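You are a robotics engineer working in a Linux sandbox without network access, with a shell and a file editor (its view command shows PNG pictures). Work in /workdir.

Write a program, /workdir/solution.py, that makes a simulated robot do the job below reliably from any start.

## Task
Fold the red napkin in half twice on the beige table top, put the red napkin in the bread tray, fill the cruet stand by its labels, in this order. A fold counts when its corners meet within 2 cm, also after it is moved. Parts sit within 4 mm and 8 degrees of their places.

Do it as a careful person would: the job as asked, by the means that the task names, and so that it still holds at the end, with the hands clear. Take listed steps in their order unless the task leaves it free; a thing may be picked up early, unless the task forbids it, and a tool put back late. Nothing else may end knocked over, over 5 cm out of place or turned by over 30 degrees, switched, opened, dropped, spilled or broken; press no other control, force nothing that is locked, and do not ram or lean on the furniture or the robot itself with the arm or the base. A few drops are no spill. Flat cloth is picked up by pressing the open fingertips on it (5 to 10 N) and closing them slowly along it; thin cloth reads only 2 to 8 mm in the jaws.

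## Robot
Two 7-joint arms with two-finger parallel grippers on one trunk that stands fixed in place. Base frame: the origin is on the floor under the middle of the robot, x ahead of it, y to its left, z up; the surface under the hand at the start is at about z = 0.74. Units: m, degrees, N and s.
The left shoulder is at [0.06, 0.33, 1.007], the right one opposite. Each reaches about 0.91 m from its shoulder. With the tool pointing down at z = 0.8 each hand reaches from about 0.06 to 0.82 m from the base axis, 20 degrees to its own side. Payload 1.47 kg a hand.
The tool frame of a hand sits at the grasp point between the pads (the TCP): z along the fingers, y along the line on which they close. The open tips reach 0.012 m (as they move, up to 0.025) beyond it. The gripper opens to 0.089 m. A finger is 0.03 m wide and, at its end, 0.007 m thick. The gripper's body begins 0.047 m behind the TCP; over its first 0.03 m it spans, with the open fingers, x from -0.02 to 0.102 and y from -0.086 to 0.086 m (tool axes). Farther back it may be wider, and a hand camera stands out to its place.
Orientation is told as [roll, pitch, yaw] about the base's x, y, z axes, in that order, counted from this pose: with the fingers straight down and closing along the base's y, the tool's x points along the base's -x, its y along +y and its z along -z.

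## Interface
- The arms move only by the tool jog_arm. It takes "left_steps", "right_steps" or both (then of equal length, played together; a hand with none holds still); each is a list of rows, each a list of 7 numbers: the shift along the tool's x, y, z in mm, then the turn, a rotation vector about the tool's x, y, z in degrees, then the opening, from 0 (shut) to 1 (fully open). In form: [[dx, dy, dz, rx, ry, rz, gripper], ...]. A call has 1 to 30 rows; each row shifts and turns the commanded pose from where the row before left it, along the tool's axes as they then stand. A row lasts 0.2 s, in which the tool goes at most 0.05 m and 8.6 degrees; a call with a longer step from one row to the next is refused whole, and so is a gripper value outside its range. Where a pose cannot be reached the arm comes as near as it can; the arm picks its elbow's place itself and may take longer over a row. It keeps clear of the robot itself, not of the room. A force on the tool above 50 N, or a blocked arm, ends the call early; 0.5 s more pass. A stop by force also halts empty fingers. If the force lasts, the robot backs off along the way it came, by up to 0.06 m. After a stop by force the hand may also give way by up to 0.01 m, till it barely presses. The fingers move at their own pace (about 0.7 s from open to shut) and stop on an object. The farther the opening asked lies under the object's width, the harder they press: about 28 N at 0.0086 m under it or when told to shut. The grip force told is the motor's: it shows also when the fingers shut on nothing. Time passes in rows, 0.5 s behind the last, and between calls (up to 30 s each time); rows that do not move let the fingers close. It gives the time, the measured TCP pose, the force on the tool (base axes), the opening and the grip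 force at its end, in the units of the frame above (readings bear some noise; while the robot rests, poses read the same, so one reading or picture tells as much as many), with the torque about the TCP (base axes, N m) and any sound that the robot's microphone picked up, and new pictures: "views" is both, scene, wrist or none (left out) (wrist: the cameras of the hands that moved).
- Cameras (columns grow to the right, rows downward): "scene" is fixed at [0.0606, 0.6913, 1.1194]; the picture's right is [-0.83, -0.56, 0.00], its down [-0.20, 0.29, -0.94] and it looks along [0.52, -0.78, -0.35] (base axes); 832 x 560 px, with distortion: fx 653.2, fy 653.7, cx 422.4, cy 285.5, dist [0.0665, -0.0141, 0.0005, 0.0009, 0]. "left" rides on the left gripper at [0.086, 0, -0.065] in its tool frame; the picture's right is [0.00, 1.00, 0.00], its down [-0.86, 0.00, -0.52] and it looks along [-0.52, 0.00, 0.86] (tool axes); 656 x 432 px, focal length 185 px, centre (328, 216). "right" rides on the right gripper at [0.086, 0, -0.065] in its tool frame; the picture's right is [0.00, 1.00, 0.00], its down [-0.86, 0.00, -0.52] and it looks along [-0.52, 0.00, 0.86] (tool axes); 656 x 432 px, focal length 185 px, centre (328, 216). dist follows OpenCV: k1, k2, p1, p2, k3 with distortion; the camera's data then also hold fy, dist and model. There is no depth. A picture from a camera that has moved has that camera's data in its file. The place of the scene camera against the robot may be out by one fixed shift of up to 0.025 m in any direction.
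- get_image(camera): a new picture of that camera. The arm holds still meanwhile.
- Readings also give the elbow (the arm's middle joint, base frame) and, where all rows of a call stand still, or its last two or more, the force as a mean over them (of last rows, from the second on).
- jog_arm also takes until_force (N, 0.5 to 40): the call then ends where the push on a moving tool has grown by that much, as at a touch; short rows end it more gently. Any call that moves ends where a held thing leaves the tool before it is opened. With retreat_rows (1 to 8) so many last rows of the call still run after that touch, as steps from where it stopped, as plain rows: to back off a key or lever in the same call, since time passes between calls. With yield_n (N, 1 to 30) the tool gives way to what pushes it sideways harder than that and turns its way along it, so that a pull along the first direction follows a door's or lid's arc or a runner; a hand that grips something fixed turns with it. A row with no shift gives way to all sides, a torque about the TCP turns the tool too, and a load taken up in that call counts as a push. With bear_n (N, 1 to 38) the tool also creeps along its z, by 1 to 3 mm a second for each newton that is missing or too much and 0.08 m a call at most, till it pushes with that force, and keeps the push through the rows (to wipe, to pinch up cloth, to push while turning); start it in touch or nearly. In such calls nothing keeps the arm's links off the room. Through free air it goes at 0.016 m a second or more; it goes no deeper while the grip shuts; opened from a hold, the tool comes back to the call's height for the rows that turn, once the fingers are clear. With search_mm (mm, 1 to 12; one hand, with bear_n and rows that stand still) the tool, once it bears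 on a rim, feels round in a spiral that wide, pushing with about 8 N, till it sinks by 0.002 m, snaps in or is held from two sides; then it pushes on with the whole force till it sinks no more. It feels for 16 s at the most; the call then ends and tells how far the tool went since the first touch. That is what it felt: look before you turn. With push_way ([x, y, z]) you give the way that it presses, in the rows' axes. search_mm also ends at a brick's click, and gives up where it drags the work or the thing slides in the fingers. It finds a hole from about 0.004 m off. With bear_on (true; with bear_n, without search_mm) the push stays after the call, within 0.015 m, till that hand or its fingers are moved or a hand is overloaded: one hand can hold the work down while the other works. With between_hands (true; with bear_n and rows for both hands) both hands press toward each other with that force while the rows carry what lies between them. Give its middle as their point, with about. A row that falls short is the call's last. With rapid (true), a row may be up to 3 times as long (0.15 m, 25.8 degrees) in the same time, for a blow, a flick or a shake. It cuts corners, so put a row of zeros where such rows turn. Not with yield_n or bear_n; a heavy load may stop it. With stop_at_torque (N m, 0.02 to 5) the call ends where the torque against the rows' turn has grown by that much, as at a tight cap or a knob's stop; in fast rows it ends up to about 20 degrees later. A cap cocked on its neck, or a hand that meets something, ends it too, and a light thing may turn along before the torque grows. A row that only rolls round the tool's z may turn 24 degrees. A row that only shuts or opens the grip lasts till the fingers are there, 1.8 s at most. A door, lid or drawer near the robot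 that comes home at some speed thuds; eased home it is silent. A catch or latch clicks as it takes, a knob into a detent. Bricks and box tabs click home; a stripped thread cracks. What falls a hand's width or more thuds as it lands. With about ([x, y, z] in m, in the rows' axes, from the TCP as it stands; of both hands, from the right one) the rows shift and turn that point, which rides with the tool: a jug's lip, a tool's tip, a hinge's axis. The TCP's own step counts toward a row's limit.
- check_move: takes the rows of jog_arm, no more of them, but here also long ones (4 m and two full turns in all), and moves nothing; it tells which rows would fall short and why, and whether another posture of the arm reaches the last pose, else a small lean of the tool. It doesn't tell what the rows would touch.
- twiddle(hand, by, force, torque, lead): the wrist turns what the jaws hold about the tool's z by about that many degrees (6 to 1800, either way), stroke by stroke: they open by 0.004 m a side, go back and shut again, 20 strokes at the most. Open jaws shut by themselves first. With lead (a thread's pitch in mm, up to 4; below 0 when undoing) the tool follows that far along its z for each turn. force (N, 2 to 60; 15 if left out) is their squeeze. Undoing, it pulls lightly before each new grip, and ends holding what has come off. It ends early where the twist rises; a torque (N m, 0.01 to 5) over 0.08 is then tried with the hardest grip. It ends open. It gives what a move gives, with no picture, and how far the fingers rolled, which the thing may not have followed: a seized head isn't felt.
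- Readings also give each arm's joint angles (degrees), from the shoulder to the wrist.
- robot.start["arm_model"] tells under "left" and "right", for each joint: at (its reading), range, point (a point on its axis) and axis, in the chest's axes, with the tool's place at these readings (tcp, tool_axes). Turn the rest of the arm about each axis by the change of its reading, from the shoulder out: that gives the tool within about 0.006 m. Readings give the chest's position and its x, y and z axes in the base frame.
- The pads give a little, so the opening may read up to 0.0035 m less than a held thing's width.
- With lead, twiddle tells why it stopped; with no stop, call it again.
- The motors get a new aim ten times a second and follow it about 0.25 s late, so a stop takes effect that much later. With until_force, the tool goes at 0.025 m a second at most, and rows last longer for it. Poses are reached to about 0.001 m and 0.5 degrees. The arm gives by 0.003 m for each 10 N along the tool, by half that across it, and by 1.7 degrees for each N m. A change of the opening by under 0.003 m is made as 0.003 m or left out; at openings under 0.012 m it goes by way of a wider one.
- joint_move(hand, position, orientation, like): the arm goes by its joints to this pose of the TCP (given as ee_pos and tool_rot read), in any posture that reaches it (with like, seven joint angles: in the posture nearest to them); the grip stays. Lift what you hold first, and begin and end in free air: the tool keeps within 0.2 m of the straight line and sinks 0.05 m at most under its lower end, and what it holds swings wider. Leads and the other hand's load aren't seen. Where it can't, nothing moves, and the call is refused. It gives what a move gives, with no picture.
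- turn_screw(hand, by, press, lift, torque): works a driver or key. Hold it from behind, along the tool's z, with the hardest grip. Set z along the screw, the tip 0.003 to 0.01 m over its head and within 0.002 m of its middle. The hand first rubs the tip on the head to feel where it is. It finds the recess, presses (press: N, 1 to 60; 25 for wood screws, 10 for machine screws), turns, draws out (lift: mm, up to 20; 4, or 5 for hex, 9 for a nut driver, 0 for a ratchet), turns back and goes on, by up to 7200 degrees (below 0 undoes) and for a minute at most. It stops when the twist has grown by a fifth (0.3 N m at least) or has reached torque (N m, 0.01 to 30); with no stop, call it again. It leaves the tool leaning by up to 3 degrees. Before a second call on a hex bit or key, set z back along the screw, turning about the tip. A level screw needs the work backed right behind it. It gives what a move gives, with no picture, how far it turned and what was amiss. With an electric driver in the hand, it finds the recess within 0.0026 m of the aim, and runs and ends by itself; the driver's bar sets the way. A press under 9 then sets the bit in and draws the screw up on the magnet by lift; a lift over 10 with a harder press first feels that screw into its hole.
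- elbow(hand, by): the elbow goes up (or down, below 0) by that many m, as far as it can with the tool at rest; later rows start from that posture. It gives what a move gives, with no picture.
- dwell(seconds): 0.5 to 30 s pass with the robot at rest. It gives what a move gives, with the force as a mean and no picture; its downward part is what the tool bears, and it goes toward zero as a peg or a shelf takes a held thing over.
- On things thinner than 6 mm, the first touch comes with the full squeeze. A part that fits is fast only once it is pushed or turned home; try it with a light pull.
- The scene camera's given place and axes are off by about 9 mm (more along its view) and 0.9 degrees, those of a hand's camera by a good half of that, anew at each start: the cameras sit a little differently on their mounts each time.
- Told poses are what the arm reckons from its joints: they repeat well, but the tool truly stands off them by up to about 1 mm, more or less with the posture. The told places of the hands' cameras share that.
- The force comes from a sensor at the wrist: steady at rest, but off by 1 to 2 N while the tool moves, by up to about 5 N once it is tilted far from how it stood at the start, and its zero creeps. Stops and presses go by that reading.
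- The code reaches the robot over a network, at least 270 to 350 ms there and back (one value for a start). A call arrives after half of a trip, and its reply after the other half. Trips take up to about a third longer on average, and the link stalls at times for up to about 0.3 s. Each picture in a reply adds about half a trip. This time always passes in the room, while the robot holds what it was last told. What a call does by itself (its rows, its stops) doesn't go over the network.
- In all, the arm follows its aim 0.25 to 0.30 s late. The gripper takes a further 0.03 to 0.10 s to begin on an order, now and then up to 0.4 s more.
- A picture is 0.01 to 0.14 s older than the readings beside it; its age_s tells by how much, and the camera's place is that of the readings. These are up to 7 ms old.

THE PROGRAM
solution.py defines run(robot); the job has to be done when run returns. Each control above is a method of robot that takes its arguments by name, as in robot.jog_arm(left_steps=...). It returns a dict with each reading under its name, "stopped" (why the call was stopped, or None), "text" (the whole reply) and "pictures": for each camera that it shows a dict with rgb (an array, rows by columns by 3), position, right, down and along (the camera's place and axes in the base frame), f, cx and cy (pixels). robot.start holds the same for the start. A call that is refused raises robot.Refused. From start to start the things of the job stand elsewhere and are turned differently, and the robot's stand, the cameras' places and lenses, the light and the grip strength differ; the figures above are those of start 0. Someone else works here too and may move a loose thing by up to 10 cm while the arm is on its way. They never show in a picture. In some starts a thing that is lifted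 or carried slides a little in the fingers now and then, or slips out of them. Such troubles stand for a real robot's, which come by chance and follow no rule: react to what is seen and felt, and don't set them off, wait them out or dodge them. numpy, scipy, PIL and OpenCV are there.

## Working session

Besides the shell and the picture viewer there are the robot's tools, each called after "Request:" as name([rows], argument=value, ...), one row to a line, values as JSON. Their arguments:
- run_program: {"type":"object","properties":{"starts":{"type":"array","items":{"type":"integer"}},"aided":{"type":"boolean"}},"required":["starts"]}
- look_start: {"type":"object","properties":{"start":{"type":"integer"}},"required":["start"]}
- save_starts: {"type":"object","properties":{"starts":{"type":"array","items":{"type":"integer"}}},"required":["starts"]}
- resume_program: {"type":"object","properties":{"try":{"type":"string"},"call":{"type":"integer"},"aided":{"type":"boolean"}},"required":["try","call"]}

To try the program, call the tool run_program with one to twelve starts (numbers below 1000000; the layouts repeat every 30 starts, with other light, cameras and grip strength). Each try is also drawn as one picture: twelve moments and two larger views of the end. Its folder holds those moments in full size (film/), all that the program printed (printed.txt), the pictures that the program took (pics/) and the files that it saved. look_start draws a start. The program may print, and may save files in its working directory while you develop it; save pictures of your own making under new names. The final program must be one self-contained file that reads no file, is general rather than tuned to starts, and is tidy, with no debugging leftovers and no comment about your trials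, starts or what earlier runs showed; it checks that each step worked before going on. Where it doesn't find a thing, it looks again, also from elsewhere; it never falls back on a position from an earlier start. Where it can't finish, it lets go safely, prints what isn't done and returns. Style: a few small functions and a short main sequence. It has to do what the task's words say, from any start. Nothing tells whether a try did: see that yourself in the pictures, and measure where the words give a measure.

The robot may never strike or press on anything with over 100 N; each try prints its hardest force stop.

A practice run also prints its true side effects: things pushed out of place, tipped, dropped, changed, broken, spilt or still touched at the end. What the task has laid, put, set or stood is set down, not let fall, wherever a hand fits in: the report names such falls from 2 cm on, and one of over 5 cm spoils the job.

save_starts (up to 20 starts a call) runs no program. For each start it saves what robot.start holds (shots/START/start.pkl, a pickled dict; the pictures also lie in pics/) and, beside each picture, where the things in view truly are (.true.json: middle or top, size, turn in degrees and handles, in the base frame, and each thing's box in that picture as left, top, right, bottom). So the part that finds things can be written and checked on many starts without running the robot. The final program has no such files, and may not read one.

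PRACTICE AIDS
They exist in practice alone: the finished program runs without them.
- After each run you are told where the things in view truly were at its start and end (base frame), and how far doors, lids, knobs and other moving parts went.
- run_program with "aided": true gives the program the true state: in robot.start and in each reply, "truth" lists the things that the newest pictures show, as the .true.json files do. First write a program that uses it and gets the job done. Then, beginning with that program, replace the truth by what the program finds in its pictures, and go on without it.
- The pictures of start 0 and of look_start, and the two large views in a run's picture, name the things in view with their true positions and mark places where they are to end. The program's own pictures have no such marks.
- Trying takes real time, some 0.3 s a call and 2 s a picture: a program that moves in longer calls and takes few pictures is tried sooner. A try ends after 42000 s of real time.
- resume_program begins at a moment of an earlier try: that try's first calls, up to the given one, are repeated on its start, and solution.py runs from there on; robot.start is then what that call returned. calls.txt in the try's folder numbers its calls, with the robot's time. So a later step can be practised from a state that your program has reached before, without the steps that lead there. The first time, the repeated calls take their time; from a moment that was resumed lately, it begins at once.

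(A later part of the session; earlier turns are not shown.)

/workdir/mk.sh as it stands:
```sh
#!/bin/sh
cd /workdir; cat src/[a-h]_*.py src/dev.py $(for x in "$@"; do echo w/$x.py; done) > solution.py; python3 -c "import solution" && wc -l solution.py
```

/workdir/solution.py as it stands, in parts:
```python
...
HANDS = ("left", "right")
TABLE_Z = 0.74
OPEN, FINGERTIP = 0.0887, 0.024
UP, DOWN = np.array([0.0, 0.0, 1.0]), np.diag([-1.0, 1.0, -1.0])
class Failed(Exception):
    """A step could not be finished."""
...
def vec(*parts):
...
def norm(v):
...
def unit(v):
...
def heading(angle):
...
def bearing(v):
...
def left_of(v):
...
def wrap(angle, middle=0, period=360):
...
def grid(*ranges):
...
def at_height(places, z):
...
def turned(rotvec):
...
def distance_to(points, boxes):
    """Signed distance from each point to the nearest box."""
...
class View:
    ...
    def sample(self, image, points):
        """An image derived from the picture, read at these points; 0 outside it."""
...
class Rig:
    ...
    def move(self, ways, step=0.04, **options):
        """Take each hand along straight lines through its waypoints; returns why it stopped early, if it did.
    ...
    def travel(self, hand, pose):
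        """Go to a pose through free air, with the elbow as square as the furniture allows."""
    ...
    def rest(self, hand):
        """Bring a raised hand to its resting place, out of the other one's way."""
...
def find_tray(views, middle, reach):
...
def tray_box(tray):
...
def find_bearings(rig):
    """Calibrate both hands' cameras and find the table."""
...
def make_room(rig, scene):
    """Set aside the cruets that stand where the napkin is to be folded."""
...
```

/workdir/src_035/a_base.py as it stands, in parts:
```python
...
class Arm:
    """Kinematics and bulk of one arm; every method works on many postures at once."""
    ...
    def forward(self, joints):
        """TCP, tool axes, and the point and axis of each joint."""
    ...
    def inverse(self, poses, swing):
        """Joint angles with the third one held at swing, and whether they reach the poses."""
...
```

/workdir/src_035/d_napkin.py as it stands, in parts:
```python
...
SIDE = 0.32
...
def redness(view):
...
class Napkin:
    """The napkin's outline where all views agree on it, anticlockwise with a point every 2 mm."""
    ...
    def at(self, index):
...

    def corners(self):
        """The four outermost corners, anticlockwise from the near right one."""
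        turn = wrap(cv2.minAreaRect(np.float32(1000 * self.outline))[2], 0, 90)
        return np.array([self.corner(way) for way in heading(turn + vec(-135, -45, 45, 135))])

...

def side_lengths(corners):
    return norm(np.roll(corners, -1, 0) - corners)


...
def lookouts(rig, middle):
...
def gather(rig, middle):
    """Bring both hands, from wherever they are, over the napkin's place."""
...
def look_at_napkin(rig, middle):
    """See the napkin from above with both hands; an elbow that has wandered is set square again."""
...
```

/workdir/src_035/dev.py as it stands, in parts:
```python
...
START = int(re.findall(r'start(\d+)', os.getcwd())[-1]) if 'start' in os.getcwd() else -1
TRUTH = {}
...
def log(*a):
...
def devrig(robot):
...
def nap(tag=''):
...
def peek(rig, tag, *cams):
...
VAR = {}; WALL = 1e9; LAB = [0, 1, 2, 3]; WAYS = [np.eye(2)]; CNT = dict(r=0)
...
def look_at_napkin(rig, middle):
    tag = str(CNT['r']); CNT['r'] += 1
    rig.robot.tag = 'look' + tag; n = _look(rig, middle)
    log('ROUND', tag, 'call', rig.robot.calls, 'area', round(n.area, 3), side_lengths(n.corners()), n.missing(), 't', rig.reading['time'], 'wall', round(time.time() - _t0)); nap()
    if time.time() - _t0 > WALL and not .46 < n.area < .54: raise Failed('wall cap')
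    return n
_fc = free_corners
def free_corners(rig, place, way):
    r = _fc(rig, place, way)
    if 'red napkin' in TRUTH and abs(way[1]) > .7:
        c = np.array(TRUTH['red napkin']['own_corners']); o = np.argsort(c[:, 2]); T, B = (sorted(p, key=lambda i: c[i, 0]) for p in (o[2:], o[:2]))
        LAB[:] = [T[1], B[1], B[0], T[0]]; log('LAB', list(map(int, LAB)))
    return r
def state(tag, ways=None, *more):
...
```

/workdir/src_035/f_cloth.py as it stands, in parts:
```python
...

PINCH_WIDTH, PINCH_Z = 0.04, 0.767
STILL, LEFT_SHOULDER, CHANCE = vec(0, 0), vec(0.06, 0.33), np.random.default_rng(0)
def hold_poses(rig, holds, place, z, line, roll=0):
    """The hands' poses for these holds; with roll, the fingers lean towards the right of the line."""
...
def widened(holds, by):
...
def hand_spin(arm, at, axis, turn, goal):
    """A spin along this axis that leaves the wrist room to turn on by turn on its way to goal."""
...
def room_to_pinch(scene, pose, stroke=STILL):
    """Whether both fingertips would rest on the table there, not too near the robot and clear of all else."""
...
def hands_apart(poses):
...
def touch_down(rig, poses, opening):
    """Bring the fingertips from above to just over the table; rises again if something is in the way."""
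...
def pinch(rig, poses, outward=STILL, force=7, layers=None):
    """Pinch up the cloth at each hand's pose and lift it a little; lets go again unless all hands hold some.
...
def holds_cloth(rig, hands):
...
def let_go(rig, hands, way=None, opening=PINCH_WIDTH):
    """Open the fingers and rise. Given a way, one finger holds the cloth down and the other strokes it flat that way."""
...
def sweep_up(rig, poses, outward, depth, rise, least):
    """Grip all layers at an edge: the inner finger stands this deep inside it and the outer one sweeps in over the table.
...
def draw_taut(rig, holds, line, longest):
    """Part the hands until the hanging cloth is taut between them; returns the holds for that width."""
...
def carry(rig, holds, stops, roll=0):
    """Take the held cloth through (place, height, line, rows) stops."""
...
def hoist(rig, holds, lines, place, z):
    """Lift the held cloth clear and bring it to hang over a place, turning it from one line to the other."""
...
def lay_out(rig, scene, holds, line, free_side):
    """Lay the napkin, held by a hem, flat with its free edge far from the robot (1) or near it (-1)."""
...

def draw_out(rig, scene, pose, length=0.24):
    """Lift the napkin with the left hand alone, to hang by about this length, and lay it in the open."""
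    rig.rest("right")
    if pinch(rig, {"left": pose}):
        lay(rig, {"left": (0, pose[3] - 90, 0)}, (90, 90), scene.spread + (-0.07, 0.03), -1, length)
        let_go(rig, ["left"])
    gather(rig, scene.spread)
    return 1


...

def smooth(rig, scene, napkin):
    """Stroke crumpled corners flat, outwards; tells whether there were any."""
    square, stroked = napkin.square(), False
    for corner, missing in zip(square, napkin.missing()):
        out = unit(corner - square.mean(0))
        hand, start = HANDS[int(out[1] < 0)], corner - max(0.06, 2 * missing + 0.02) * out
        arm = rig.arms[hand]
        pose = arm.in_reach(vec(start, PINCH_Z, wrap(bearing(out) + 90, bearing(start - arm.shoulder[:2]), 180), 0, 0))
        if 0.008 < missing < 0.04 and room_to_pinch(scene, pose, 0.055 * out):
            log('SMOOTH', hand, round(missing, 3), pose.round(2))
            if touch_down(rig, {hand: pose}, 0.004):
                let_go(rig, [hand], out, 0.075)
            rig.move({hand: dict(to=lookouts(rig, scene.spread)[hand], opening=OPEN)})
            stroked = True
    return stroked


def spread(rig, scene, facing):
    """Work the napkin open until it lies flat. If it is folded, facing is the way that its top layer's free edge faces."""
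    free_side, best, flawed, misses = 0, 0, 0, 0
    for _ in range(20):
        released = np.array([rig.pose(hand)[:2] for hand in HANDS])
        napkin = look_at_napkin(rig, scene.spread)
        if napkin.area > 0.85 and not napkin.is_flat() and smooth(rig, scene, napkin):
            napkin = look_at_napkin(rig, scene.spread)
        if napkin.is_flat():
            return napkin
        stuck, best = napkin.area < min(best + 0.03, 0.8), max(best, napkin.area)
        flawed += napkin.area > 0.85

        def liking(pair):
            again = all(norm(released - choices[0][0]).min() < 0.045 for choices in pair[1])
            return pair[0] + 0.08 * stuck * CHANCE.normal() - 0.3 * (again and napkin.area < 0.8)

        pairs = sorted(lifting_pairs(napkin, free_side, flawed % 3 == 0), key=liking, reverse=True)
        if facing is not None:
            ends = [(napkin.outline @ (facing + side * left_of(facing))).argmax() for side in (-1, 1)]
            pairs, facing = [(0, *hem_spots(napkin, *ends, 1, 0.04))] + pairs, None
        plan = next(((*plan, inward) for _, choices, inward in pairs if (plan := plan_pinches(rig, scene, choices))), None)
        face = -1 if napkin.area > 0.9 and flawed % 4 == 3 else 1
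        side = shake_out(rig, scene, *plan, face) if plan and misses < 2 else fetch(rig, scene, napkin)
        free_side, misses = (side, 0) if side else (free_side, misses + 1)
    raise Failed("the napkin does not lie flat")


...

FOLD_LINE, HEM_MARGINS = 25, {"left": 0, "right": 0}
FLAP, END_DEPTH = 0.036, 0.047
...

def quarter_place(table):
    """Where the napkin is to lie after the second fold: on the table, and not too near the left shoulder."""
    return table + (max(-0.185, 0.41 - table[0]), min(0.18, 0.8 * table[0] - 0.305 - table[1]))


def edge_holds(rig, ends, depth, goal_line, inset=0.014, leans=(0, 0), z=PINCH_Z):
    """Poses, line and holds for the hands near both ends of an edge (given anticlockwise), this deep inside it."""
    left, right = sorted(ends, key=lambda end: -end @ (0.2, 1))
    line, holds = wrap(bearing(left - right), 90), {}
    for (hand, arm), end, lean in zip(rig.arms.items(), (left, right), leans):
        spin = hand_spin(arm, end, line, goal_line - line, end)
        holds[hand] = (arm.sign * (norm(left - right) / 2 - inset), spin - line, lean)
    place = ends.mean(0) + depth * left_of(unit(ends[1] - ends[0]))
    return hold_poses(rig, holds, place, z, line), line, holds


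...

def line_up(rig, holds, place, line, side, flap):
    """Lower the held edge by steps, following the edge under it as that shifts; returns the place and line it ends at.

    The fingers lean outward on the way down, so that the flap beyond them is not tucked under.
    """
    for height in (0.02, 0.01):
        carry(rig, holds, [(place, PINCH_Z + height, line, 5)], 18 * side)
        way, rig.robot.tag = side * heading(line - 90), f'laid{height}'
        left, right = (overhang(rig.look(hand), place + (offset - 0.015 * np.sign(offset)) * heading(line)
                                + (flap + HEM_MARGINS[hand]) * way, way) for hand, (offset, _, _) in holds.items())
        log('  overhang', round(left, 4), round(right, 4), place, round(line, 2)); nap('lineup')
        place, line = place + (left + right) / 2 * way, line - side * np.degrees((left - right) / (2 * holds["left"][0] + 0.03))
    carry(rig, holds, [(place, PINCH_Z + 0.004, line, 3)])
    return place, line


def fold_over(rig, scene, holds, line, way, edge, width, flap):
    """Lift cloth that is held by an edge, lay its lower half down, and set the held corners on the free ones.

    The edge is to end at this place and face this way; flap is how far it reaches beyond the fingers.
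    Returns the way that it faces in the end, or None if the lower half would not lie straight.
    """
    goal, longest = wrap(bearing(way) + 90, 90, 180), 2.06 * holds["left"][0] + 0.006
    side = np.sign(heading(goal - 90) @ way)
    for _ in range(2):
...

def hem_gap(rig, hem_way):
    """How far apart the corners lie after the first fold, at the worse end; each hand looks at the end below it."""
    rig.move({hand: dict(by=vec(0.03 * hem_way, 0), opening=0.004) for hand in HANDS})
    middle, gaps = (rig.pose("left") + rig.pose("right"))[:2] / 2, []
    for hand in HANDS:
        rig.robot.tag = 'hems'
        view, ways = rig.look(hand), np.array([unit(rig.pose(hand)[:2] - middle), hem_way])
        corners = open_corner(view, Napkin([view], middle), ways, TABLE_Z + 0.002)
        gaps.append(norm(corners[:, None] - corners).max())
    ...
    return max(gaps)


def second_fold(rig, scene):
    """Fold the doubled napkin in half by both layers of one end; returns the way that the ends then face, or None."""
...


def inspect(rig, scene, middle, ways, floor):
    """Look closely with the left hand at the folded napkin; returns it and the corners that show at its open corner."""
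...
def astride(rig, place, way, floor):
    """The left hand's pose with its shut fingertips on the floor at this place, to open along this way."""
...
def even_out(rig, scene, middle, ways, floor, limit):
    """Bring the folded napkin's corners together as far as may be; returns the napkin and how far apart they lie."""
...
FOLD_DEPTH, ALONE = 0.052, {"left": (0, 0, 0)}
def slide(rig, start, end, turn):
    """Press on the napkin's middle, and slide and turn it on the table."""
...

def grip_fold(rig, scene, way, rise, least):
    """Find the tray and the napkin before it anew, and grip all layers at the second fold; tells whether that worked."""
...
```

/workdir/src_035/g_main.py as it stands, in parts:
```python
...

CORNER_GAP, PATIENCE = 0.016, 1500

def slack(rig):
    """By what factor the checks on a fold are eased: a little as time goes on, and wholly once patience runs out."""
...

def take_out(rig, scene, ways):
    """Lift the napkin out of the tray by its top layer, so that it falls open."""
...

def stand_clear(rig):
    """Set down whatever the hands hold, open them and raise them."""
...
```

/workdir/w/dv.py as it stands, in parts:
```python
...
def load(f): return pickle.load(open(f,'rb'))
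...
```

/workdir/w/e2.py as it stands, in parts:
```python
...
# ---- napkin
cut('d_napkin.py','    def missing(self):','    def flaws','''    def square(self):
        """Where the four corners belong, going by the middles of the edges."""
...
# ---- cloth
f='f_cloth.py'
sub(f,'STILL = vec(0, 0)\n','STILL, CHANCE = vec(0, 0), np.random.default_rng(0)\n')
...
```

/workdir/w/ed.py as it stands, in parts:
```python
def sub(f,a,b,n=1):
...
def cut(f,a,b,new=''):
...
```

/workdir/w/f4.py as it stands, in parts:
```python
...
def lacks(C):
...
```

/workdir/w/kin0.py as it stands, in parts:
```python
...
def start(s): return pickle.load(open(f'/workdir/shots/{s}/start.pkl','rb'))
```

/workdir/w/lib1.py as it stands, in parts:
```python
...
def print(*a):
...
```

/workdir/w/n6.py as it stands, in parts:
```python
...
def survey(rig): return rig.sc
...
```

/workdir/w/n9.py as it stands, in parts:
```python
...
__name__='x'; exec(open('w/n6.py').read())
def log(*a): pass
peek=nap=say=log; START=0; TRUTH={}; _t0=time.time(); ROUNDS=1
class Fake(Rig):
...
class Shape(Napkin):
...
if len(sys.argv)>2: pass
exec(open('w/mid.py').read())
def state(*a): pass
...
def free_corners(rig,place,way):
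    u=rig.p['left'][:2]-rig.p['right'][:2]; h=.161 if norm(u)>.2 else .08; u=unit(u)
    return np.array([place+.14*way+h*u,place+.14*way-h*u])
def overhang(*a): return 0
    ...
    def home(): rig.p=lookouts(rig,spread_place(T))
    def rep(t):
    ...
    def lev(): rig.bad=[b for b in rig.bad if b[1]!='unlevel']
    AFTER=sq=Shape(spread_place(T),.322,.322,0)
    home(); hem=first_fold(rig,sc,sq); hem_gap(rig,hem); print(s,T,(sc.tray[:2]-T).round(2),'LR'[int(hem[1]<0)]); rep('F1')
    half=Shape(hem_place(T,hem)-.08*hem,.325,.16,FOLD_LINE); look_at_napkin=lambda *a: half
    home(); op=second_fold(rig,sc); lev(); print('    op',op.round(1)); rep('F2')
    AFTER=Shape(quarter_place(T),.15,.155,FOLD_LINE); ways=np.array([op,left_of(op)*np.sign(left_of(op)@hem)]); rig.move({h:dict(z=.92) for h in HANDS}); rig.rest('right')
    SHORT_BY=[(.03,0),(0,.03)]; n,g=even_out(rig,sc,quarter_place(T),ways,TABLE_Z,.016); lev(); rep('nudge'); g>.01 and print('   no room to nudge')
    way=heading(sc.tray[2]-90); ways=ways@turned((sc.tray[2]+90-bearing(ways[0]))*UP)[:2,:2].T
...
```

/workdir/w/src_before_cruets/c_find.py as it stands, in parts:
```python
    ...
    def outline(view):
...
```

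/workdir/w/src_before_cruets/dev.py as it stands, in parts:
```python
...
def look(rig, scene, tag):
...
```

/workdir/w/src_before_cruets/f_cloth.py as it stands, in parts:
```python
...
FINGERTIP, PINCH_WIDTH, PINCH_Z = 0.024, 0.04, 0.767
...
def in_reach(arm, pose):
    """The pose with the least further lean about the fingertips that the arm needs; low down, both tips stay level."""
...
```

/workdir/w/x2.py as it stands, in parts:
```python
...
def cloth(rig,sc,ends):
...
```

```bash
cd /workdir; cat > w/e36.py <<'E'
exec(open('w/ed.py').read())
cut('d_napkin.py','    def corners(self):','def side_lengths','''    def square_corner(self, way, among=True):
        """The apex of the right angle that fits best round the outermost tip in a direction, and its distance from the cloth."""
        near = self.at(np.where(among, self.outline @ way, -np.inf).argmax() + np.arange(-22, 23))
        axes = heading(bearing(way) + np.arange(-12, 13, 2)[:, None] + (-45, 45))
        depths = near @ axes.mT
        best = (depths.max(1, keepdims=True) - depths).min(2).mean(1).argmin()
        apex = depths[best].max(0) @ axes[best]
        return apex, norm(near - apex).min()

    def diagonals(self):
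        """The directions of the four corners, anticlockwise from the near right one."""
        return heading(wrap(cv2.minAreaRect(np.float32(1000 * self.outline))[2], 0, 90) + vec(-135, -45, 45, 135))

    def corners(self):
        return np.array([self.corner(way) for way in self.diagonals()])

    def square(self):
        """Where the four corners belong, and how much of each is crumpled or tucked away."""
        return map(np.array, zip(*map(self.square_corner, self.diagonals())))

    def crossings(self, point, way):
        """Where a line through the napkin crosses its outline."""
        off, along = np.abs((self.outline - point) @ left_of(way)), (self.outline - self.outline.mean(0)) @ way
        ends = self.outline[[np.where(side * along > 0, off, 1).argmin() for side in (-1, 1)]]
        return point + np.outer((ends - point) @ way, way)

    def flaws(self):
        """How much the right, far, left and near edges lack at their corners, in length, and in their neighbours' length."""
        apexes, missing = self.square()
        lengths = side_lengths(apexes)
        return (np.maximum(missing, np.roll(missing, -1)) + np.maximum(0.316 - lengths, 0)
                + np.maximum(0.311 - np.minimum(np.roll(lengths, 1), np.roll(lengths, -1)), 0))


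''')
sub('dev.py','n.missing()','list(n.square())[1]')
cut('f_cloth.py','    square, stroked = napkin.square(), False','        out = unit','''    (square, lacking), stroked = napkin.square(), False
    for corner, missing in zip(square, lacking):
''')
sub('f_cloth.py','if 0.008 < missing < 0.04','if BLUNT < missing < 0.04')
sub('f_cloth.py','PINCH_WIDTH, PINCH_Z = 0.04, 0.767','PINCH_WIDTH, PINCH_Z, BLUNT = 0.04, 0.767, 0.008')
cut('f_cloth.py','def spread(rig','        stuck, best =','''def sound_hem(rig, scene, napkin, picky):
    """The ends of a hem that is fit for the first fold, or None; if picky, all four corners have to be whole."""
    limit = BLUNT * slack(rig)
    if napkin.area < 0.9 or (picky and list(napkin.square())[1].max() > 1.1 * limit):
        return None
    for side in (3, 1, 0):
        ends = napkin.corners()[[side, side - 3]]
        if napkin.flaws()[side] < limit and all(room_to_pinch(scene, pose) for pose in hem_holds(rig, ends)[0].values()):
            return ends
    return None


def spread(rig, scene, facing, picky):
    """Work the napkin open until it lies flat; returns the ends of a hem to fold it by.

    If it is folded, facing is the way that its top layer's free edge faces.
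    """
    free_side, best, flawed, misses = 0, 0, 0, 0
    for _ in range(40):
        released = np.array([rig.pose(hand)[:2] for hand in HANDS])
        napkin = recover(rig, scene)
        ends = sound_hem(rig, scene, napkin, picky and flawed < 4)
        if ends is None and napkin.area > 0.85 and (picky or flawed) and smooth(rig, scene, napkin):
            napkin = look_at_napkin(rig, scene.spread)
            ends = sound_hem(rig, scene, napkin, picky and flawed < 4)
        if ends is not None:
            return ends
''')
sub('f_cloth.py','def smooth(rig','''def take_out(rig, scene, towards=STILL):
    """Lift the napkin out of the tray by its top layer, as far towards a corner as there is room, so that it falls open."""
    rig.rest("right")
    rig.travel("left", vec(scene.tray[:2] + (0, 0.03), 0.95, scene.tray[2], 0, 0))
    rig.move({"left": dict(opening=OPEN)})
    spots = scene.tray[:2] + grid(*[np.linspace(-0.045, 0.045, 7)] * 2) @ heading(scene.tray[2] + vec(0, 90))
    view = rig.look("left")
    red = view.sample(redness(view), at_height(spots[:, None] + 0.02 * heading(vec(0, 90, 180, 270)), TABLE_Z + 0.01)) > 0.25
    if not red.any():
        raise Failed("the napkin is not in sight")
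    spot = spots[(red.sum(1) + spots @ towards - 0.3 * norm(spots - scene.tray[:2])).argmax()]
    draw_out(rig, scene, rig.arms["left"].in_reach(vec(spot, PINCH_Z + 0.012, scene.tray[2], 0, 0)), 0.33)


def recover(rig, scene):
    """See the napkin on the table; if it lies in the tray, take it out first."""
    for _ in range(4):
        try:
            napkin = look_at_napkin(rig, scene.spread)
            if (distance_to(at_height(napkin.outline, TABLE_Z), [tray_box(scene.tray)]) > 0).mean() > 0.3:
                return napkin
        except Failed:
            pass
        take_out(rig, scene)
    raise Failed("the napkin cannot be got out of the tray")


def smooth(rig''')
cut('f_cloth.py','FOLD_LINE, HEM_MARGINS','def quarter_place','''FOLD_LINE, FLAP, END_DEPTH, END_INSET = 25, 0.036, 0.047, 0.017


def hem_place(table, way):
    """Where the middle of the hems is to lie, facing this way, for the doubled napkin to be on the table and in reach."""
    return table + ((-0.194, min(0.27, 0.343 - table[1])) if way[1] > 0 else (-0.139, np.clip(0.145 - table[1], 0.085, 0.12)))


''')
cut('f_cloth.py','def edge_holds','def line_up','''def edge_holds(rig, ends, depth, inset, z, goal_line=None):
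    """Poses, line and holds for the hands near both ends of an edge (given anticlockwise), this deep inside it.

    The wrists are left room to turn to goal_line; with none, the hands stand back to back, as they have to at a short edge.
    """
    left, right = sorted(ends, key=lambda end: -end @ (0.2, 1))
    line, holds = wrap(bearing(left - right), 90), {}
    for (hand, arm), end in zip(rig.arms.items(), (left, right)):
        offset = arm.sign * (norm(left - right) / 2 - inset)
        holds[hand] = ((offset, 90 * arm.sign - 90, -4 * arm.sign) if goal_line is None
                       else (offset, hand_spin(arm, end, line, goal_line - line, end) - line, 0))
    place = ends.mean(0) + depth * left_of(unit(ends[1] - ends[0]))
    return hold_poses(rig, holds, place, z, line), line, holds


def hem_holds(rig, ends):
    return edge_holds(rig, ends, 0.024, 0.014, PINCH_Z, FOLD_LINE)


def free_corners(rig, place, way):
    """The two corners that lie ahead of the hands, each as its own hand sees it, and how much the blunter one lacks."""
    found, missing = [], 0
    for hand in HANDS:
        napkin = Napkin([rig.look(hand)], place)
        where = way + unit(rig.pose(hand)[:2] - place), (napkin.outline - place) @ way > 0.045
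        found.append(napkin.corner(*where))
        missing = max(missing, napkin.square_corner(*where)[1])
    return np.array(found), missing


''')
sub('f_cloth.py','''place + (offset - 0.015 * np.sign(offset)) * heading(line)
                                + (flap + HEM_MARGINS[hand]) * way, way) for hand, (offset, _, _) in holds.items())''','''place + (offset - 0.015 * np.sign(offset)) * heading(line) + flap * way, way)
                       for hand, (offset, _, _) in holds.items())''')
cut('f_cloth.py','def fold_over','def hem_gap','''def drape(rig, holds, lines, way, edge):
    """Lift cloth that is held by an edge and lay its lower half down, to end at this place and face this way.

    Returns the holds, the free corners and how much the blunter one lacks; no corners if the cloth has slipped.
    """
    hoist(rig, holds, lines, edge + 0.025 * way, PINCH_Z + SIDE)
    if not holds_cloth(rig, holds):
        return holds, None, None
    holds = draw_taut(rig, holds, lines[1], 2.06 * holds["left"][0] + 0.006)
    carry(rig, holds, [(edge - back * way, PINCH_Z + height, lines[1], rows) for back, height, rows in
                       ((-0.01, 0.289, 2), (0.06, 0.267, 3), (0.2, 0.141, 7), (0.195, 0.108, 2), (0.14, 0.085, 4))])
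    if not holds_cloth(rig, holds):
        return holds, None, None
    rig.robot.tag = 'half'
    targets, missing = free_corners(rig, edge - 0.14 * way, way)
    log('targets', targets.round(3).tolist(), 'span', round(norm(targets[0] - targets[1]), 3), (targets - edge) @ way, 'missing', round(missing, 4)); nap('half')
    return holds, targets, missing


def close_fold(rig, holds, middle, line, way, flap, inward):
    """Set the held edge, which reaches flap beyond the fingers, down with its middle here; returns the way that it faces.

    It is then stroked flat, with the hands this much nearer to each other.
    """
    side = np.sign(heading(line - 90) @ way)
    place, line = line_up(rig, holds, middle - (flap + 0.005) * side * heading(line - 90), line, side, flap)
    peek(rig, 'laid', 'left')
    way = side * heading(line - 90)
    let_go(rig, holds, way)
    if inward is not None and touch_down(rig, hold_poses(rig, widened(holds, -inward), place - 0.004 * way, PINCH_Z + 0.002, line), 0.004):
        let_go(rig, holds, way, 0.052)
    return way


def first_fold(rig, scene, ends):
    """Fold the flat napkin in half by the hem with these ends; returns the way that the hems then face, or None."""
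    (poses, line, holds), outward = hem_holds(rig, ends), -left_of(unit(ends[1] - ends[0]))
    log('pair', True, False, poses['left'].round(2), poses['right'].round(2))
    if not pinch(rig, poses, outward):
        return None
    side = np.sign(heading(line - 90) @ outward)
    way = side * heading(FOLD_LINE - 90)
    holds, targets, missing = drape(rig, holds, (line, FOLD_LINE), way, hem_place(scene.table, way))
    if (targets is None or max(missing / 1.1, 0.322 - norm(targets[0] - targets[1])) > BLUNT * slack(rig)
            or np.ptp(targets @ way) > 0.033):
        lay_out(rig, scene, holds, FOLD_LINE, -side)
        return None
    return close_fold(rig, holds, targets.mean(0), bearing(targets[0] - targets[1]), way, FLAP, 0.022)


''')
cut('f_cloth.py','def second_fold','def inspect','''def second_fold(rig, scene, hem_way):
    """Fold the doubled napkin in half by both layers of one end; returns the way that the ends then face, or None."""
    goal, hem_hand = FOLD_LINE + 90, int(hem_way[1] < 0)
    for rise in (0.001, 0.002, 0):
        napkin = look_at_napkin(rig, scene.spread)
        for ends in napkin.corners()[[[3, 0], [1, 2]]]:
            ends[(ends @ hem_way).argmax()] -= VAR['inset'] * hem_way
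            outward = -left_of(unit(ends[1] - ends[0]))
            poses, line, holds = edge_holds(rig, ends, END_DEPTH, END_INSET, TABLE_Z + FINGERTIP)
            if all(room_to_pinch(scene, pose, 0.035 * outward) for pose in poses.values()):
                break
        if 0.43 < napkin.area < 0.58 and sweep_up(rig, poses, outward, END_DEPTH, rise, 0.0022):
            break
    else:
        return None
    way = np.sign(outward[0]) * heading(FOLD_LINE)
    holds, targets, _ = drape(rig, holds, (line, goal), way, quarter_place(scene.table) + SIDE / 4 * way)
    if targets is None or not 0.11 < norm(targets[0] - targets[1]) < 0.18:
        lay_out(rig, scene, holds, goal, -np.sign(outward[0]))
        return None
    line = np.clip(wrap(bearing(targets[0] - targets[1]), goal), goal - 7, goal + 7)
    middle = targets[1 - hem_hand] + (1 - 2 * hem_hand) * (holds["left"][0] + END_INSET) * heading(line)
    return close_fold(rig, holds, middle, line, way, VAR['flap'], VAR['iron'])


''')
cut('f_cloth.py','def grip_fold',None,'''def second_fold_ends(napkin, way):
    """The ends of the folded napkin's edge that faces this way, anticlockwise, and the way that it truly faces."""
    ends = np.array([napkin.corner(way + side * left_of(way)) for side in (-1, 1)])
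    return ends, -left_of(unit(ends[1] - ends[0]))


def grip_middle(rig, napkin, way, rise, least):
    """Grip all layers at the middle of the edge that faces this way; tells whether that worked."""
    ends, outward = second_fold_ends(napkin, way)
    pose = astride(rig, napkin.crossings(ends.mean(0), outward)[1] - FOLD_DEPTH * outward, outward, TABLE_Z)
    return sweep_up(rig, {"left": pose}, outward, FOLD_DEPTH, rise, least)


def shake(rig, hands, way):
    """Shake the hanging napkin to and fro, so that its layers part and tucks fall open."""
    rig.move({hand: [*(dict(by=vec(step * way, 0)) for step in (0.03, -0.06, 0.06, -0.06, 0.06, -0.03)), dict(rows=4)]
              for hand in hands}, step=0.1, rapid=True)


def grip_fold(rig, scene, way, rise, least):
    """Find the tray and the napkin before it anew, and grip all layers at the second fold; tells whether that worked."""
    rig.travel("left", vec(scene.tray[:2] - 0.2 * way, 0.98, 0, 0, 0))
    rig.move({"left": dict(opening=OPEN)})
    rig.robot.tag = 'slid'
    views = [rig.look("left")]
    napkin = Napkin(views, scene.tray[:2] - 0.25 * way)
    tray, fit = find_tray(views, scene.tray, (0.02, 0.02, 9))
    log('tray', scene.tray, tray, fit, 'RISE', rise); state('slid')
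    if fit > 0.4:
        scene.tray = tray
    return grip_middle(rig, napkin, way, rise, least)


def put_in_tray(rig, scene, napkin, open_way):
    """Draw the folded napkin by its second fold over the tray's rim; tells whether it could be gripped."""
    way, corners = heading(scene.tray[2] - 90), napkin.corners()
    facing = max(left_of(unit(corners - np.roll(corners, -1, 0))), key=lambda out: -out @ open_way)
    slide(rig, corners.mean(0), scene.tray[:2] - 0.25 * way, wrap(bearing(way) - bearing(facing)))
    if not any(grip_fold(rig, scene, way, *grip) for grip in ((0.003, 0.004), (0.0015, 0.004), (0.0015, 0.0006))):
        return False
    middle, line, high = scene.tray[:2], scene.tray[2], PINCH_Z + 0.08
    if VAR['hang']:
        carry(rig, ALONE, [(middle - 0.22 * way, PINCH_Z + 0.16, line, 8), (middle - 0.22 * way, PINCH_Z + 0.16, line, 3)])
        peek(rig, 'thang', 'scene'); state('thang')
        if VAR['hang'] > 1:
            shake(rig, ALONE, way)
            peek(rig, 'tshaken', 'scene'); state('tshaken')
        carry(rig, ALONE, [(middle - 0.19 * way, PINCH_Z + 0.122, line, 3), (middle - 0.115 * way, PINCH_Z + 0.112, line, 5), (middle - 0.06 * way, high, line, 5)])
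    else:
        carry(rig, ALONE, [(middle - 0.15 * way, high, line, 6), (middle - 0.07 * way, high, line, 6)])
    peek(rig, 'over', 'scene'); state('over')
    carry(rig, ALONE, [(middle, PINCH_Z + 0.04, line, 6), (middle + 0.04 * way, PINCH_Z + 0.02, line, 4),
                       (middle + 0.04 * way, PINCH_Z + 0.01, line, 2)])
    peek(rig, 'laid', 'left'); state('laid')
    let_go(rig, ALONE, way)
    return True
''')
cut('g_main.py','def take_out','def stand_clear')
sub('g_main.py','CORNER_GAP, PATIENCE = 0.016, 1500','CORNER_GAP, PATIENCE = 0.016, 3000')
sub('f_cloth.py','''def draw_out(rig, scene, pose, length=0.24):
    """Lift the napkin with the left hand alone, to hang by about this length, and lay it in the open."""
    rig.rest("right")
''','''def draw_out(rig, scene, pose, length=0.24):
    """Lift the napkin with the left hand alone, to hang by about this length, and lay it in the open."""
    rig.rest("right")
''')
E
python3 w/e36.py; cat > w/x10.py <<'E'
CAP=6000
def spread_mm(): c=np.array(TRUTH['red napkin']['own_corners']); return 1000*norm(c[:,None]-c).max()
def f1_mm(): c=np.array(TRUTH['red napkin']['own_corners'])[LAB]; return 1000*max(norm(c[0]-c[1]),norm(c[2]-c[3]))
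def timecap(extra=0):
    if time.time()-_t0>CAP+extra: raise Failed('wall cap')
def seen(rig,sc,middle,ways,floor,tag):
    napkin,corners=inspect(rig,sc,middle,ways,floor); gap=norm(corners[:,None]-corners).max()
    log('GAP',round(1000*gap),((corners-corners[-1])@ways.T*1000).round().tolist(),round(napkin.area,3)); state(tag,ways)
    rig.move({'left':dict(z=.9)}); return napkin
def settle(rig,sc,napkin,ways,two,shaken):
    way=-ways[0]; middle=quarter_place(sc.table); goal=FOLD_LINE+90
    for rise,least in ((.003,.004),(.0015,.004),(.0015,.0006)):
        if two:
            gather(rig,sc.spread); napkin=look_at_napkin(rig,sc.spread)
            ends,out=second_fold_ends(napkin,way); poses,line,holds=edge_holds(rig,ends,FOLD_DEPTH,.025,TABLE_Z+FINGERTIP)
            if not all(room_to_pinch(sc,p,.035*out) for p in poses.values()) or not hands_apart(poses): log('no room for two'); two=False; rig.rest('right')
            elif sweep_up(rig,poses,out,FOLD_DEPTH,rise,least): break
        if not two:
            rig.move({'left':dict(to=lookouts(rig,middle)['left'],z=.98,opening=OPEN)}); rig.robot.tag='pre'; napkin=Napkin([rig.look('left')],middle)
            if grip_middle(rig,napkin,way,rise,least):
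                holds=ALONE; line=rig.pose('left')[3]; goal=wrap(goal,line,180); break
    else: return
    state('sgrip'); way=np.sign(way[0])*heading(FOLD_LINE); end=middle+.028*way; at=lambda d,h,n:(end-d*way,PINCH_Z+h,goal,n)
    here=np.mean([rig.pose(h)[:2] for h in holds],0)
    carry(rig,holds,[(here-.02*way,PINCH_Z+.06,line,4),at(.17,.16,6),at(.17,.16,3)]); peek(rig,'shang','scene'); state('shang')
    if shaken: shake(rig,holds,way); peek(rig,'sshaken','scene'); state('sshaken')
    carry(rig,holds,[at(.165,.125,2),at(.09,.09,6),at(.015,.02,6),at(0,.003,2)]); peek(rig,'slaid','left'); state('slaid')
    let_go(rig,holds,way)
    if two: rig.move({h:dict(z=.92) for h in HANDS}); rig.rest('right')
def cycle(rig,sc,facing,picky):
    ends=spread(rig,sc,facing,picky); timecap(-400)
    hem=first_fold(rig,sc,ends)
    if hem is None: log('F1 abort'); return None,True
    gap=hem_gap(rig,hem); log('F1 d',round(1000*gap),round(f1_mm()))
    if f1_mm()>32: return hem,False
    k=START+(c:=CNT.get('c',0)); CNT['c']=c+1
    VAR.update(inset=(0,.023)[START%2],flap=END_DEPTH-.012,iron=(.011,None)[(START//2+c)%2] if START%2==0 else (0,None)[(START//2+c)%2],two=k%3==0,shake=k%3!=1,hang=(1,2,0)[(k//3)%3]); log('F2 start',VAR)
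    op=second_fold(rig,sc,hem); middle=quarter_place(sc.table)
    if op is None: log('F2 abort'); return None,False
    ways=np.array([op,left_of(op)*np.sign(left_of(op)@hem)])
    rig.move({h:dict(z=.92) for h in HANDS}); rig.rest('right')
    napkin=seen(rig,sc,middle,ways,TABLE_Z,'f2')
    settle(rig,sc,napkin,ways,VAR['two'],VAR['shake'])
    op=np.sign(op[0])*heading(FOLD_LINE); ways=np.array([op,left_of(op)*np.sign(left_of(op)@hem)])
    napkin=seen(rig,sc,middle,ways,TABLE_Z,'settled'); timecap()
    if spread_mm()>60: gather(rig,sc.spread); return op,False
    WAYS[0]=ways=ways@turned((sc.tray[2]+90-bearing(ways[0]))*UP)[:2,:2].T
    if not put_in_tray(rig,sc,napkin,op): gather(rig,sc.spread); return ways[0],False
    napkin,gap=even_out(rig,sc,sc.tray[:2],ways,TABLE_Z+.004,.016); log('TRAY',round(1000*gap),round(spread_mm()),'t',rig.reading['time']); timecap(-1000)
    take_out(rig,sc,ways.sum(0)); return None,False
def run(robot):
    global WALL
    rig=devrig(robot); spy=rig.robot; WALL=CAP-600
    try:
        spy.tag='cal'; find_bearings(rig)
        sc=make_room(rig,survey(rig)); log('ROOM t',rig.reading['time']); gather(rig,sc.spread); st=None,False
        for j in range(30): st=cycle(rig,sc,*st)
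    except Exception: log(traceback.format_exc())
E
python3 - <<'E'
exec(open('/workdir/w/ed.py').read())
cut('dev.py','def free_corners','    if \'red napkin\' in TRUTH and','''def free_corners(rig, place, way):
    r = _fc(rig, place, way)
''')
sub('dev.py',"and not .46 < n.area < .54","and not .46 < n.area < .54 and not .21 < n.area < .3")
E
./mk.sh x10; python3 -m pyflakes solution.py 2>/dev/null | head; cat w/n6.py | head -30
```

```text
1812 solution.py
# dry run of startup routes, parking and filling
exec(open('w/dv.py').read()); exec(open('w/lay.py').read())
import sys
L=layouts()
def mk(th):
    sc=Scene.__new__(Scene); sc.table=vec(th['beige table top']['top'][:2]); tr=th['bread tray']
    sc.stand=vec(th['cruet stand']['centre'][:2],0)+(.009,0,0); sc.tray=vec(tr['centre'][:2],wrap(tr['yaw'],0,90)); sc.rings=dict(zip(CRUETS,range(5)))
    sc.cruets={n:vec(th[NM[n]]['centre'][:2],TABLE_Z) for n in NM}
    c,s,t=cv2.minAreaRect(np.float32(th['red napkin']['corners'])[:,:2].copy()); sc.cloth=[box(vec(c,TABLE_Z),vec(s,.12)/2,t*UP)]; return sc
class R: pass
def survey(rig): return rig.sc
def move_cruet(rig,sc,plan,spot=None):
    tg=sc.slot(plan.name) if spot is None else spot
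    way=low_way(rig.arms[plan.hand],sc,plan,sc.cruets[plan.name],tg,(plan.pick_spin,plan.place_spin)); lift=way[:,2]-TABLE_Z-GRIP_HEIGHT-.008
    rig.out.append(f"{plan.name[:3]}{plan.hand[0].upper()}{plan.tilt}:{1000*plan.merit:.0f}h{100*lift.max():.0f}"+('' if spot is None else '>%d,%d'%tuple(100*(spot[:2]-sc.table)))); sc.cruets[plan.name]=tg; return True
if __name__=='__main__':
  for s in (eval(sys.argv[1]) if len(sys.argv)>1 else L):
    th=L[s]; st=load(f'shots/{s}/start.pkl'); rig=R(); rig.arms={h:Arm(st,h) for h in HANDS}; rig.sc=mk(th); rig.out=[]; t0=time.time()
    make_room(rig,rig.sc); rig.out.append('|'+str([n for n,f in rig.sc.cruets.items() if not out_of_the_way(rig.sc,n,f)]).strip('[]')); rig.sc.cloth=[]
    try: fill_stand(rig)
    except Failed as e: rig.out.append(str(e))
    print(s,rig.sc.table,' '.join(rig.out),round(time.time()-t0))
```

```bash
cd /workdir; python3 - <<'E'
s=open('w/n9.py').read()
s=s.replace("exec(open('w/mid.py').read())","exec(open('w/x10.py').read())\ndef gather(rig,m): rig.p=lookouts(rig,m)")
s=s.replace("place+.14*way-h*u])","place+.14*way-h*u]),0").replace("VAR={}","VAR=dict(inset=.023,flap=.035,iron=0,hang=2)")
s=s.replace("home(); hem=first_fold(rig,sc,sq);","home(); e=sound_hem(rig,sc,sq,0) if not os.environ.get('E') else sq.corners()[[int(os.environ['E']),int(os.environ['E'])-3]]; hem=first_fold(rig,sc,e);").replace("op=second_fold(rig,sc)","op=second_fold(rig,sc,hem)")
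s=s.replace("    SHORT_BY=[(.03,0),(0,.03)]; n,g=even_out(rig,sc,quarter_place(T)","    look_at_napkin=lambda *a: AFTER; _w=Fake.width; Fake.width=lambda s,h:.008\n    for two in (0,1): settle(rig,sc,AFTER,ways,two,1); lev(); rep('settle%d'%two)\n    Fake.width=_w\n    SHORT_BY=[(.03,0),(0,.03)]; n,g=even_out(rig,sc,quarter_place(T)")
s=s.replace("def log(*a): pass","def log(*a):\n    if 'no room' in a[0]: print(*a)")
open('w/n10.py','w').write(s)
E
python3 w/n10.py '[13,11,2,0,1,15,5,17,22]' | cut -c1-230;  E=1 python3 w/n10.py '[13,11,2,0,1,15,5,17,22]' | cut -c1-230
```

```text
Traceback (most recent call last):
  File "/workdir/w/n10.py", line 61, in <module>
    home(); e=sound_hem(rig,sc,sq,0) if not os.environ.get('E') else sq.corners()[[int(os.environ['E']),int(os.environ['E'])-3]]; hem=first_fold(rig,sc,e); hem_gap(rig,hem); print(s,T,(sc.tray[:2]-T).round(2),'LR'[int(hem[1]<0)]); rep('F1')
                                                                                                                                      ~~~~~~~~~~^^^^^^^^^^
  File "<string>", line 1441, in first_fold
  File "<string>", line 1065, in pinch
  File "/workdir/w/n10.py", line 4, in log
    if 'no room' in a[0]: print(*a)
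       ^^^^^^^^^^^^^^^^^
TypeError: argument of type 'Fake' is not iterable
Traceback (most recent call last):
  File "/workdir/w/n10.py", line 61, in <module>
    home(); e=sound_hem(rig,sc,sq,0) if not os.environ.get('E') else sq.corners()[[int(os.environ['E']),int(os.environ['E'])-3]]; hem=first_fold(rig,sc,e); hem_gap(rig,hem); print(s,T,(sc.tray[:2]-T).round(2),'LR'[int(hem[1]<0)]); rep('F1')
                                                                                                                                      ~~~~~~~~~~^^^^^^^^^^
  File "<string>", line 1441, in first_fold
  File "<string>", line 1065, in pinch
  File "/workdir/w/n10.py", line 4, in log
    if 'no room' in a[0]: print(*a)
       ^^^^^^^^^^^^^^^^^
TypeError: argument of type 'Fake' is not iterable
```

```bash
cd /workdir; sed -i "s/if 'no room' in a\[0\]/if 'no room' in str(a[:1])/" w/n10.py; python3 w/n10.py '[13,11,2,0,1,15,5,17,22]' | cut -c1-230;  E=1 python3 w/n10.py '[13,11,2,0,1,15,5,17,22]' | cut -c1-230
```

```text
13 [0.56 0.  ] [-0.14 -0.21] R
    op [0.9 0.4]
   settle1 2 r [0.03, 0.17, 0.93, -65.0, -1.69, 3.63] q [37.0, 84.0, 107.0] e18 c124 136 ... r [0.03, 0.17, 0.93, -65.0, -1.69, 3.63] q [37.0, 84.0, 107.0] e18 c124 136
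   no room to nudge in tray
11 [ 0.61 -0.05] [-0.17 -0.2 ] L
    op [-0.9 -0.4]
   in 3 l [-0.18, -0.25, 0.77, -10.0, 0.0, 0.0] q [31.0, 74.0, 50.0] e9 c84 -26 ... l [-0.18, -0.25, 0.84, -10.0, 0.0, 0.0] q [35.0, 79.0, 50.0] e16 c90 44
   nudgeT 8 l [-0.09, -0.15, 0.77, 80.0, -8.96, 1.58] q [19.0, 87.0, 127.0] e5 c174 -29 ... l [-0.08, -0.17, 0.84, 80.0, -2.81, -2.12] q [28.0, 82.0, 128.0] e6 c166 24
   no room to nudge in tray
2 [0.61 0.05] [-0.21 -0.14] R
    op [-0.9 -0.4]
0 [ 0.66 -0.05] [-0.23 -0.2 ] L
    op [-0.9 -0.4]
1 [0.66 0.  ] [-0.22 -0.19] L
    op [-0.9 -0.4]
15 [0.66 0.05] [-0.23 -0.2 ] L
    op [-0.9 -0.4]
   settle1 9 r [-0.13, 0.14, 0.77, -65.0, -11.57, -0.98] q [30.0, 84.0, 109.0] e8 c123 105 ... r [-0.14, 0.13, 0.77, -65.0, -12.08, -1.22] q [18.0, 90.0, 110.0] e6 c123 107
5 [ 0.71 -0.05] [-0.19 -0.15] L
    op [-0.9 -0.4]
   nudgeT 8 l [-0.12, -0.09, 0.77, 93.0, -9.99, -0.52] q [30.0, 83.0, 131.0] e9 c205 -28 ... l [-0.09, -0.13, 0.9, 93.0, 5.92, -5.38] q [26.0, 78.0, 135.0] e5 c221 61
17 [0.71 0.05] [-0.22 -0.18] L
    op [-0.9 -0.4]
   settle1 15 r [-0.13, 0.14, 0.77, -65.0, -4.81, 5.15] q [18.0, 80.0, 107.0] e6 c128 111 ... r [-0.12, 0.15, 0.92, -65.0, -5.07, 10.88] q [28.0, 84.0, 105.0] e23 c113 181
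22 [0.71 0.1 ] [-0.24 -0.13] L
    op [-0.9 -0.4]
   F2 1 r [-0.19, 0.08, 0.78, -67.88, -26.47, 17.31] q [32.0, 85.0, 100.0] e0 c52 -1 ...
   settle1 8 r [-0.13, 0.11, 0.78, -65.0, -15.29, 24.69] q [21.0, 75.0, 95.0] e4 c50 37 ... r [-0.12, 0.13, 0.92, -65.0, -10.99, 23.56] q [32.0, 78.0, 100.0] e25 c55 150
13 [0.56 0.  ] [-0.14 -0.21] R
    op [0.9 0.4]
   settle1 2 r [0.03, 0.17, 0.93, -65.0, -1.69, 3.63] q [37.0, 84.0, 107.0] e18 c124 136 ... r [0.03, 0.17, 0.93, -65.0, -1.69, 3.63] q [37.0, 84.0, 107.0] e18 c124 136
   no room to nudge in tray
11 [ 0.61 -0.05] [-0.17 -0.2 ] R
    op [-0.9 -0.4]
   in 3 l [-0.18, -0.25, 0.77, -10.0, 0.0, 0.0] q [31.0, 74.0, 50.0] e9 c84 -26 ... l [-0.18, -0.25, 0.84, -10.0, 0.0, 0.0] q [35.0, 79.0, 50.0] e16 c90 44
2 [0.61 0.05] [-0.21 -0.14] R
    op [-0.9 -0.4]
0 [ 0.66 -0.05] [-0.23 -0.2 ] R
    op [-0.9 -0.4]
1 [0.66 0.  ] [-0.22 -0.19] R
    op [-0.9 -0.4]
15 [0.66 0.05] [-0.23 -0.2 ] R
    op [-0.9 -0.4]
   settle1 9 r [-0.13, 0.14, 0.77, -65.0, -11.57, -0.98] q [30.0, 84.0, 109.0] e8 c123 105 ... r [-0.14, 0.13, 0.77, -65.0, -12.08, -1.22] q [18.0, 90.0, 110.0] e6 c123 107
5 [ 0.71 -0.05] [-0.19 -0.15] R
    op [-0.9 -0.4]
17 [0.71 0.05] [-0.22 -0.18] R
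    op [-0.9 -0.4]
   settle1 15 r [-0.13, 0.14, 0.77, -65.0, -4.81, 5.15] q [18.0, 80.0, 107.0] e6 c128 111 ... r [-0.12, 0.15, 0.92, -65.0, -5.07, 10.88] q [28.0, 84.0, 105.0] e23 c113 181
22 [0.71 0.1 ] [-0.24 -0.13] R
    op [-0.9 -0.4]
   settle1 8 r [-0.13, 0.11, 0.78, -65.0, -15.29, 24.69] q [21.0, 75.0, 95.0] e4 c50 37 ... r [-0.12, 0.13, 0.92, -65.0, -10.99, 23.56] q [32.0, 78.0, 100.0] e25 c55 150
```

```bash
cd /workdir; cat > w/t.py <<'E'
exec(open('w/dv.py').read())
st=load('shots/11/start.pkl'); a=Arm(st,'left')
for y in (-.25,-.27,-.29,-.3,-.32):
  for z in (.777,.85):
    p=vec(.43,y,z,-10,0,0); r=a.in_reach(p); q,ok=a.inverse(r[None],0); print(r,ok,q.round())
rad=unit(vec(.43,-.3)-a.shoulder[:2])
for l in (0,8,15,22,30): q,ok=a.inverse(vec(.43,-.3,.777,-10,l*rad)[None],0); print(l,ok,q.round(),norm(a.forward(q)[0][0]-(.43,-.3,.777)))
print(a.shoulder)
E
python3 w/t.py
```

```text
[  0.43   -0.25    0.777 -10.      0.      0.   ] [ True] [[57. 57.  0. 62.  0. 61. 47.]]
[  0.43  -0.25   0.85 -10.     0.     0.  ] [ True] [[57. 52.  0. 58.  0. 69. 47.]]
[  0.43   -0.27    0.777 -10.      0.      0.   ] [ True] [[58. 63.  0. 51.  0. 66. 48.]]
[  0.43  -0.27   0.85 -10.     0.     0.  ] [ True] [[58. 59.  0. 46.  0. 75. 48.]]
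[  0.43   -0.29    0.777 -10.      0.      0.   ] [ True] [[59. 73.  0. 33.  0. 74. 49.]]
[  0.428  -0.287   0.851 -10.      4.101  -6.869] [ True] [[59. 52.  0. 61.  0. 59. 49.]]
[  0.427  -0.299   0.779 -10.      7.878  -1.389] [ True] [[62. 64.  0. 50. -7. 61. 55.]]
[  0.428  -0.297   0.851 -10.      4.053  -6.897] [ True] [[60. 55.  0. 56.  0. 61. 50.]]
[  0.424  -0.319   0.78  -10.     14.772  -2.605] [ True] [[ 64.  65.   0.  50. -14.  57.  61.]]
[  0.428  -0.317   0.851 -10.      3.959  -6.952] [ True] [[60. 62.  0. 42.  0. 67. 50.]]
0 [False] [[60. 79.  0. 23.  0. 78. 50.]] 0.0035432859136457005
8 [ True] [[60. 61.  0. 57.  0. 54. 50.]] 3.764949453935611e-16
15 [ True] [[60. 55.  0. 71.  0. 39. 50.]] 3.236828524569469e-16
22 [ True] [[60. 51.  0. 81.  0. 26. 50.]] 4.47545209131181e-16
30 [ True] [[60. 49.  0. 89.  0. 11. 50.]] 3.764949453935611e-16
[0.06  0.33  1.007]
```

```bash
cd /workdir; sed -i "s/two=k%3==0,/two=k%3==0 and sc.table[0]>.58 and sc.table[1]<.03,/" w/x10.py; ./mk.sh x10; cp -r src src_036
```

```text
1812 solution.py
```

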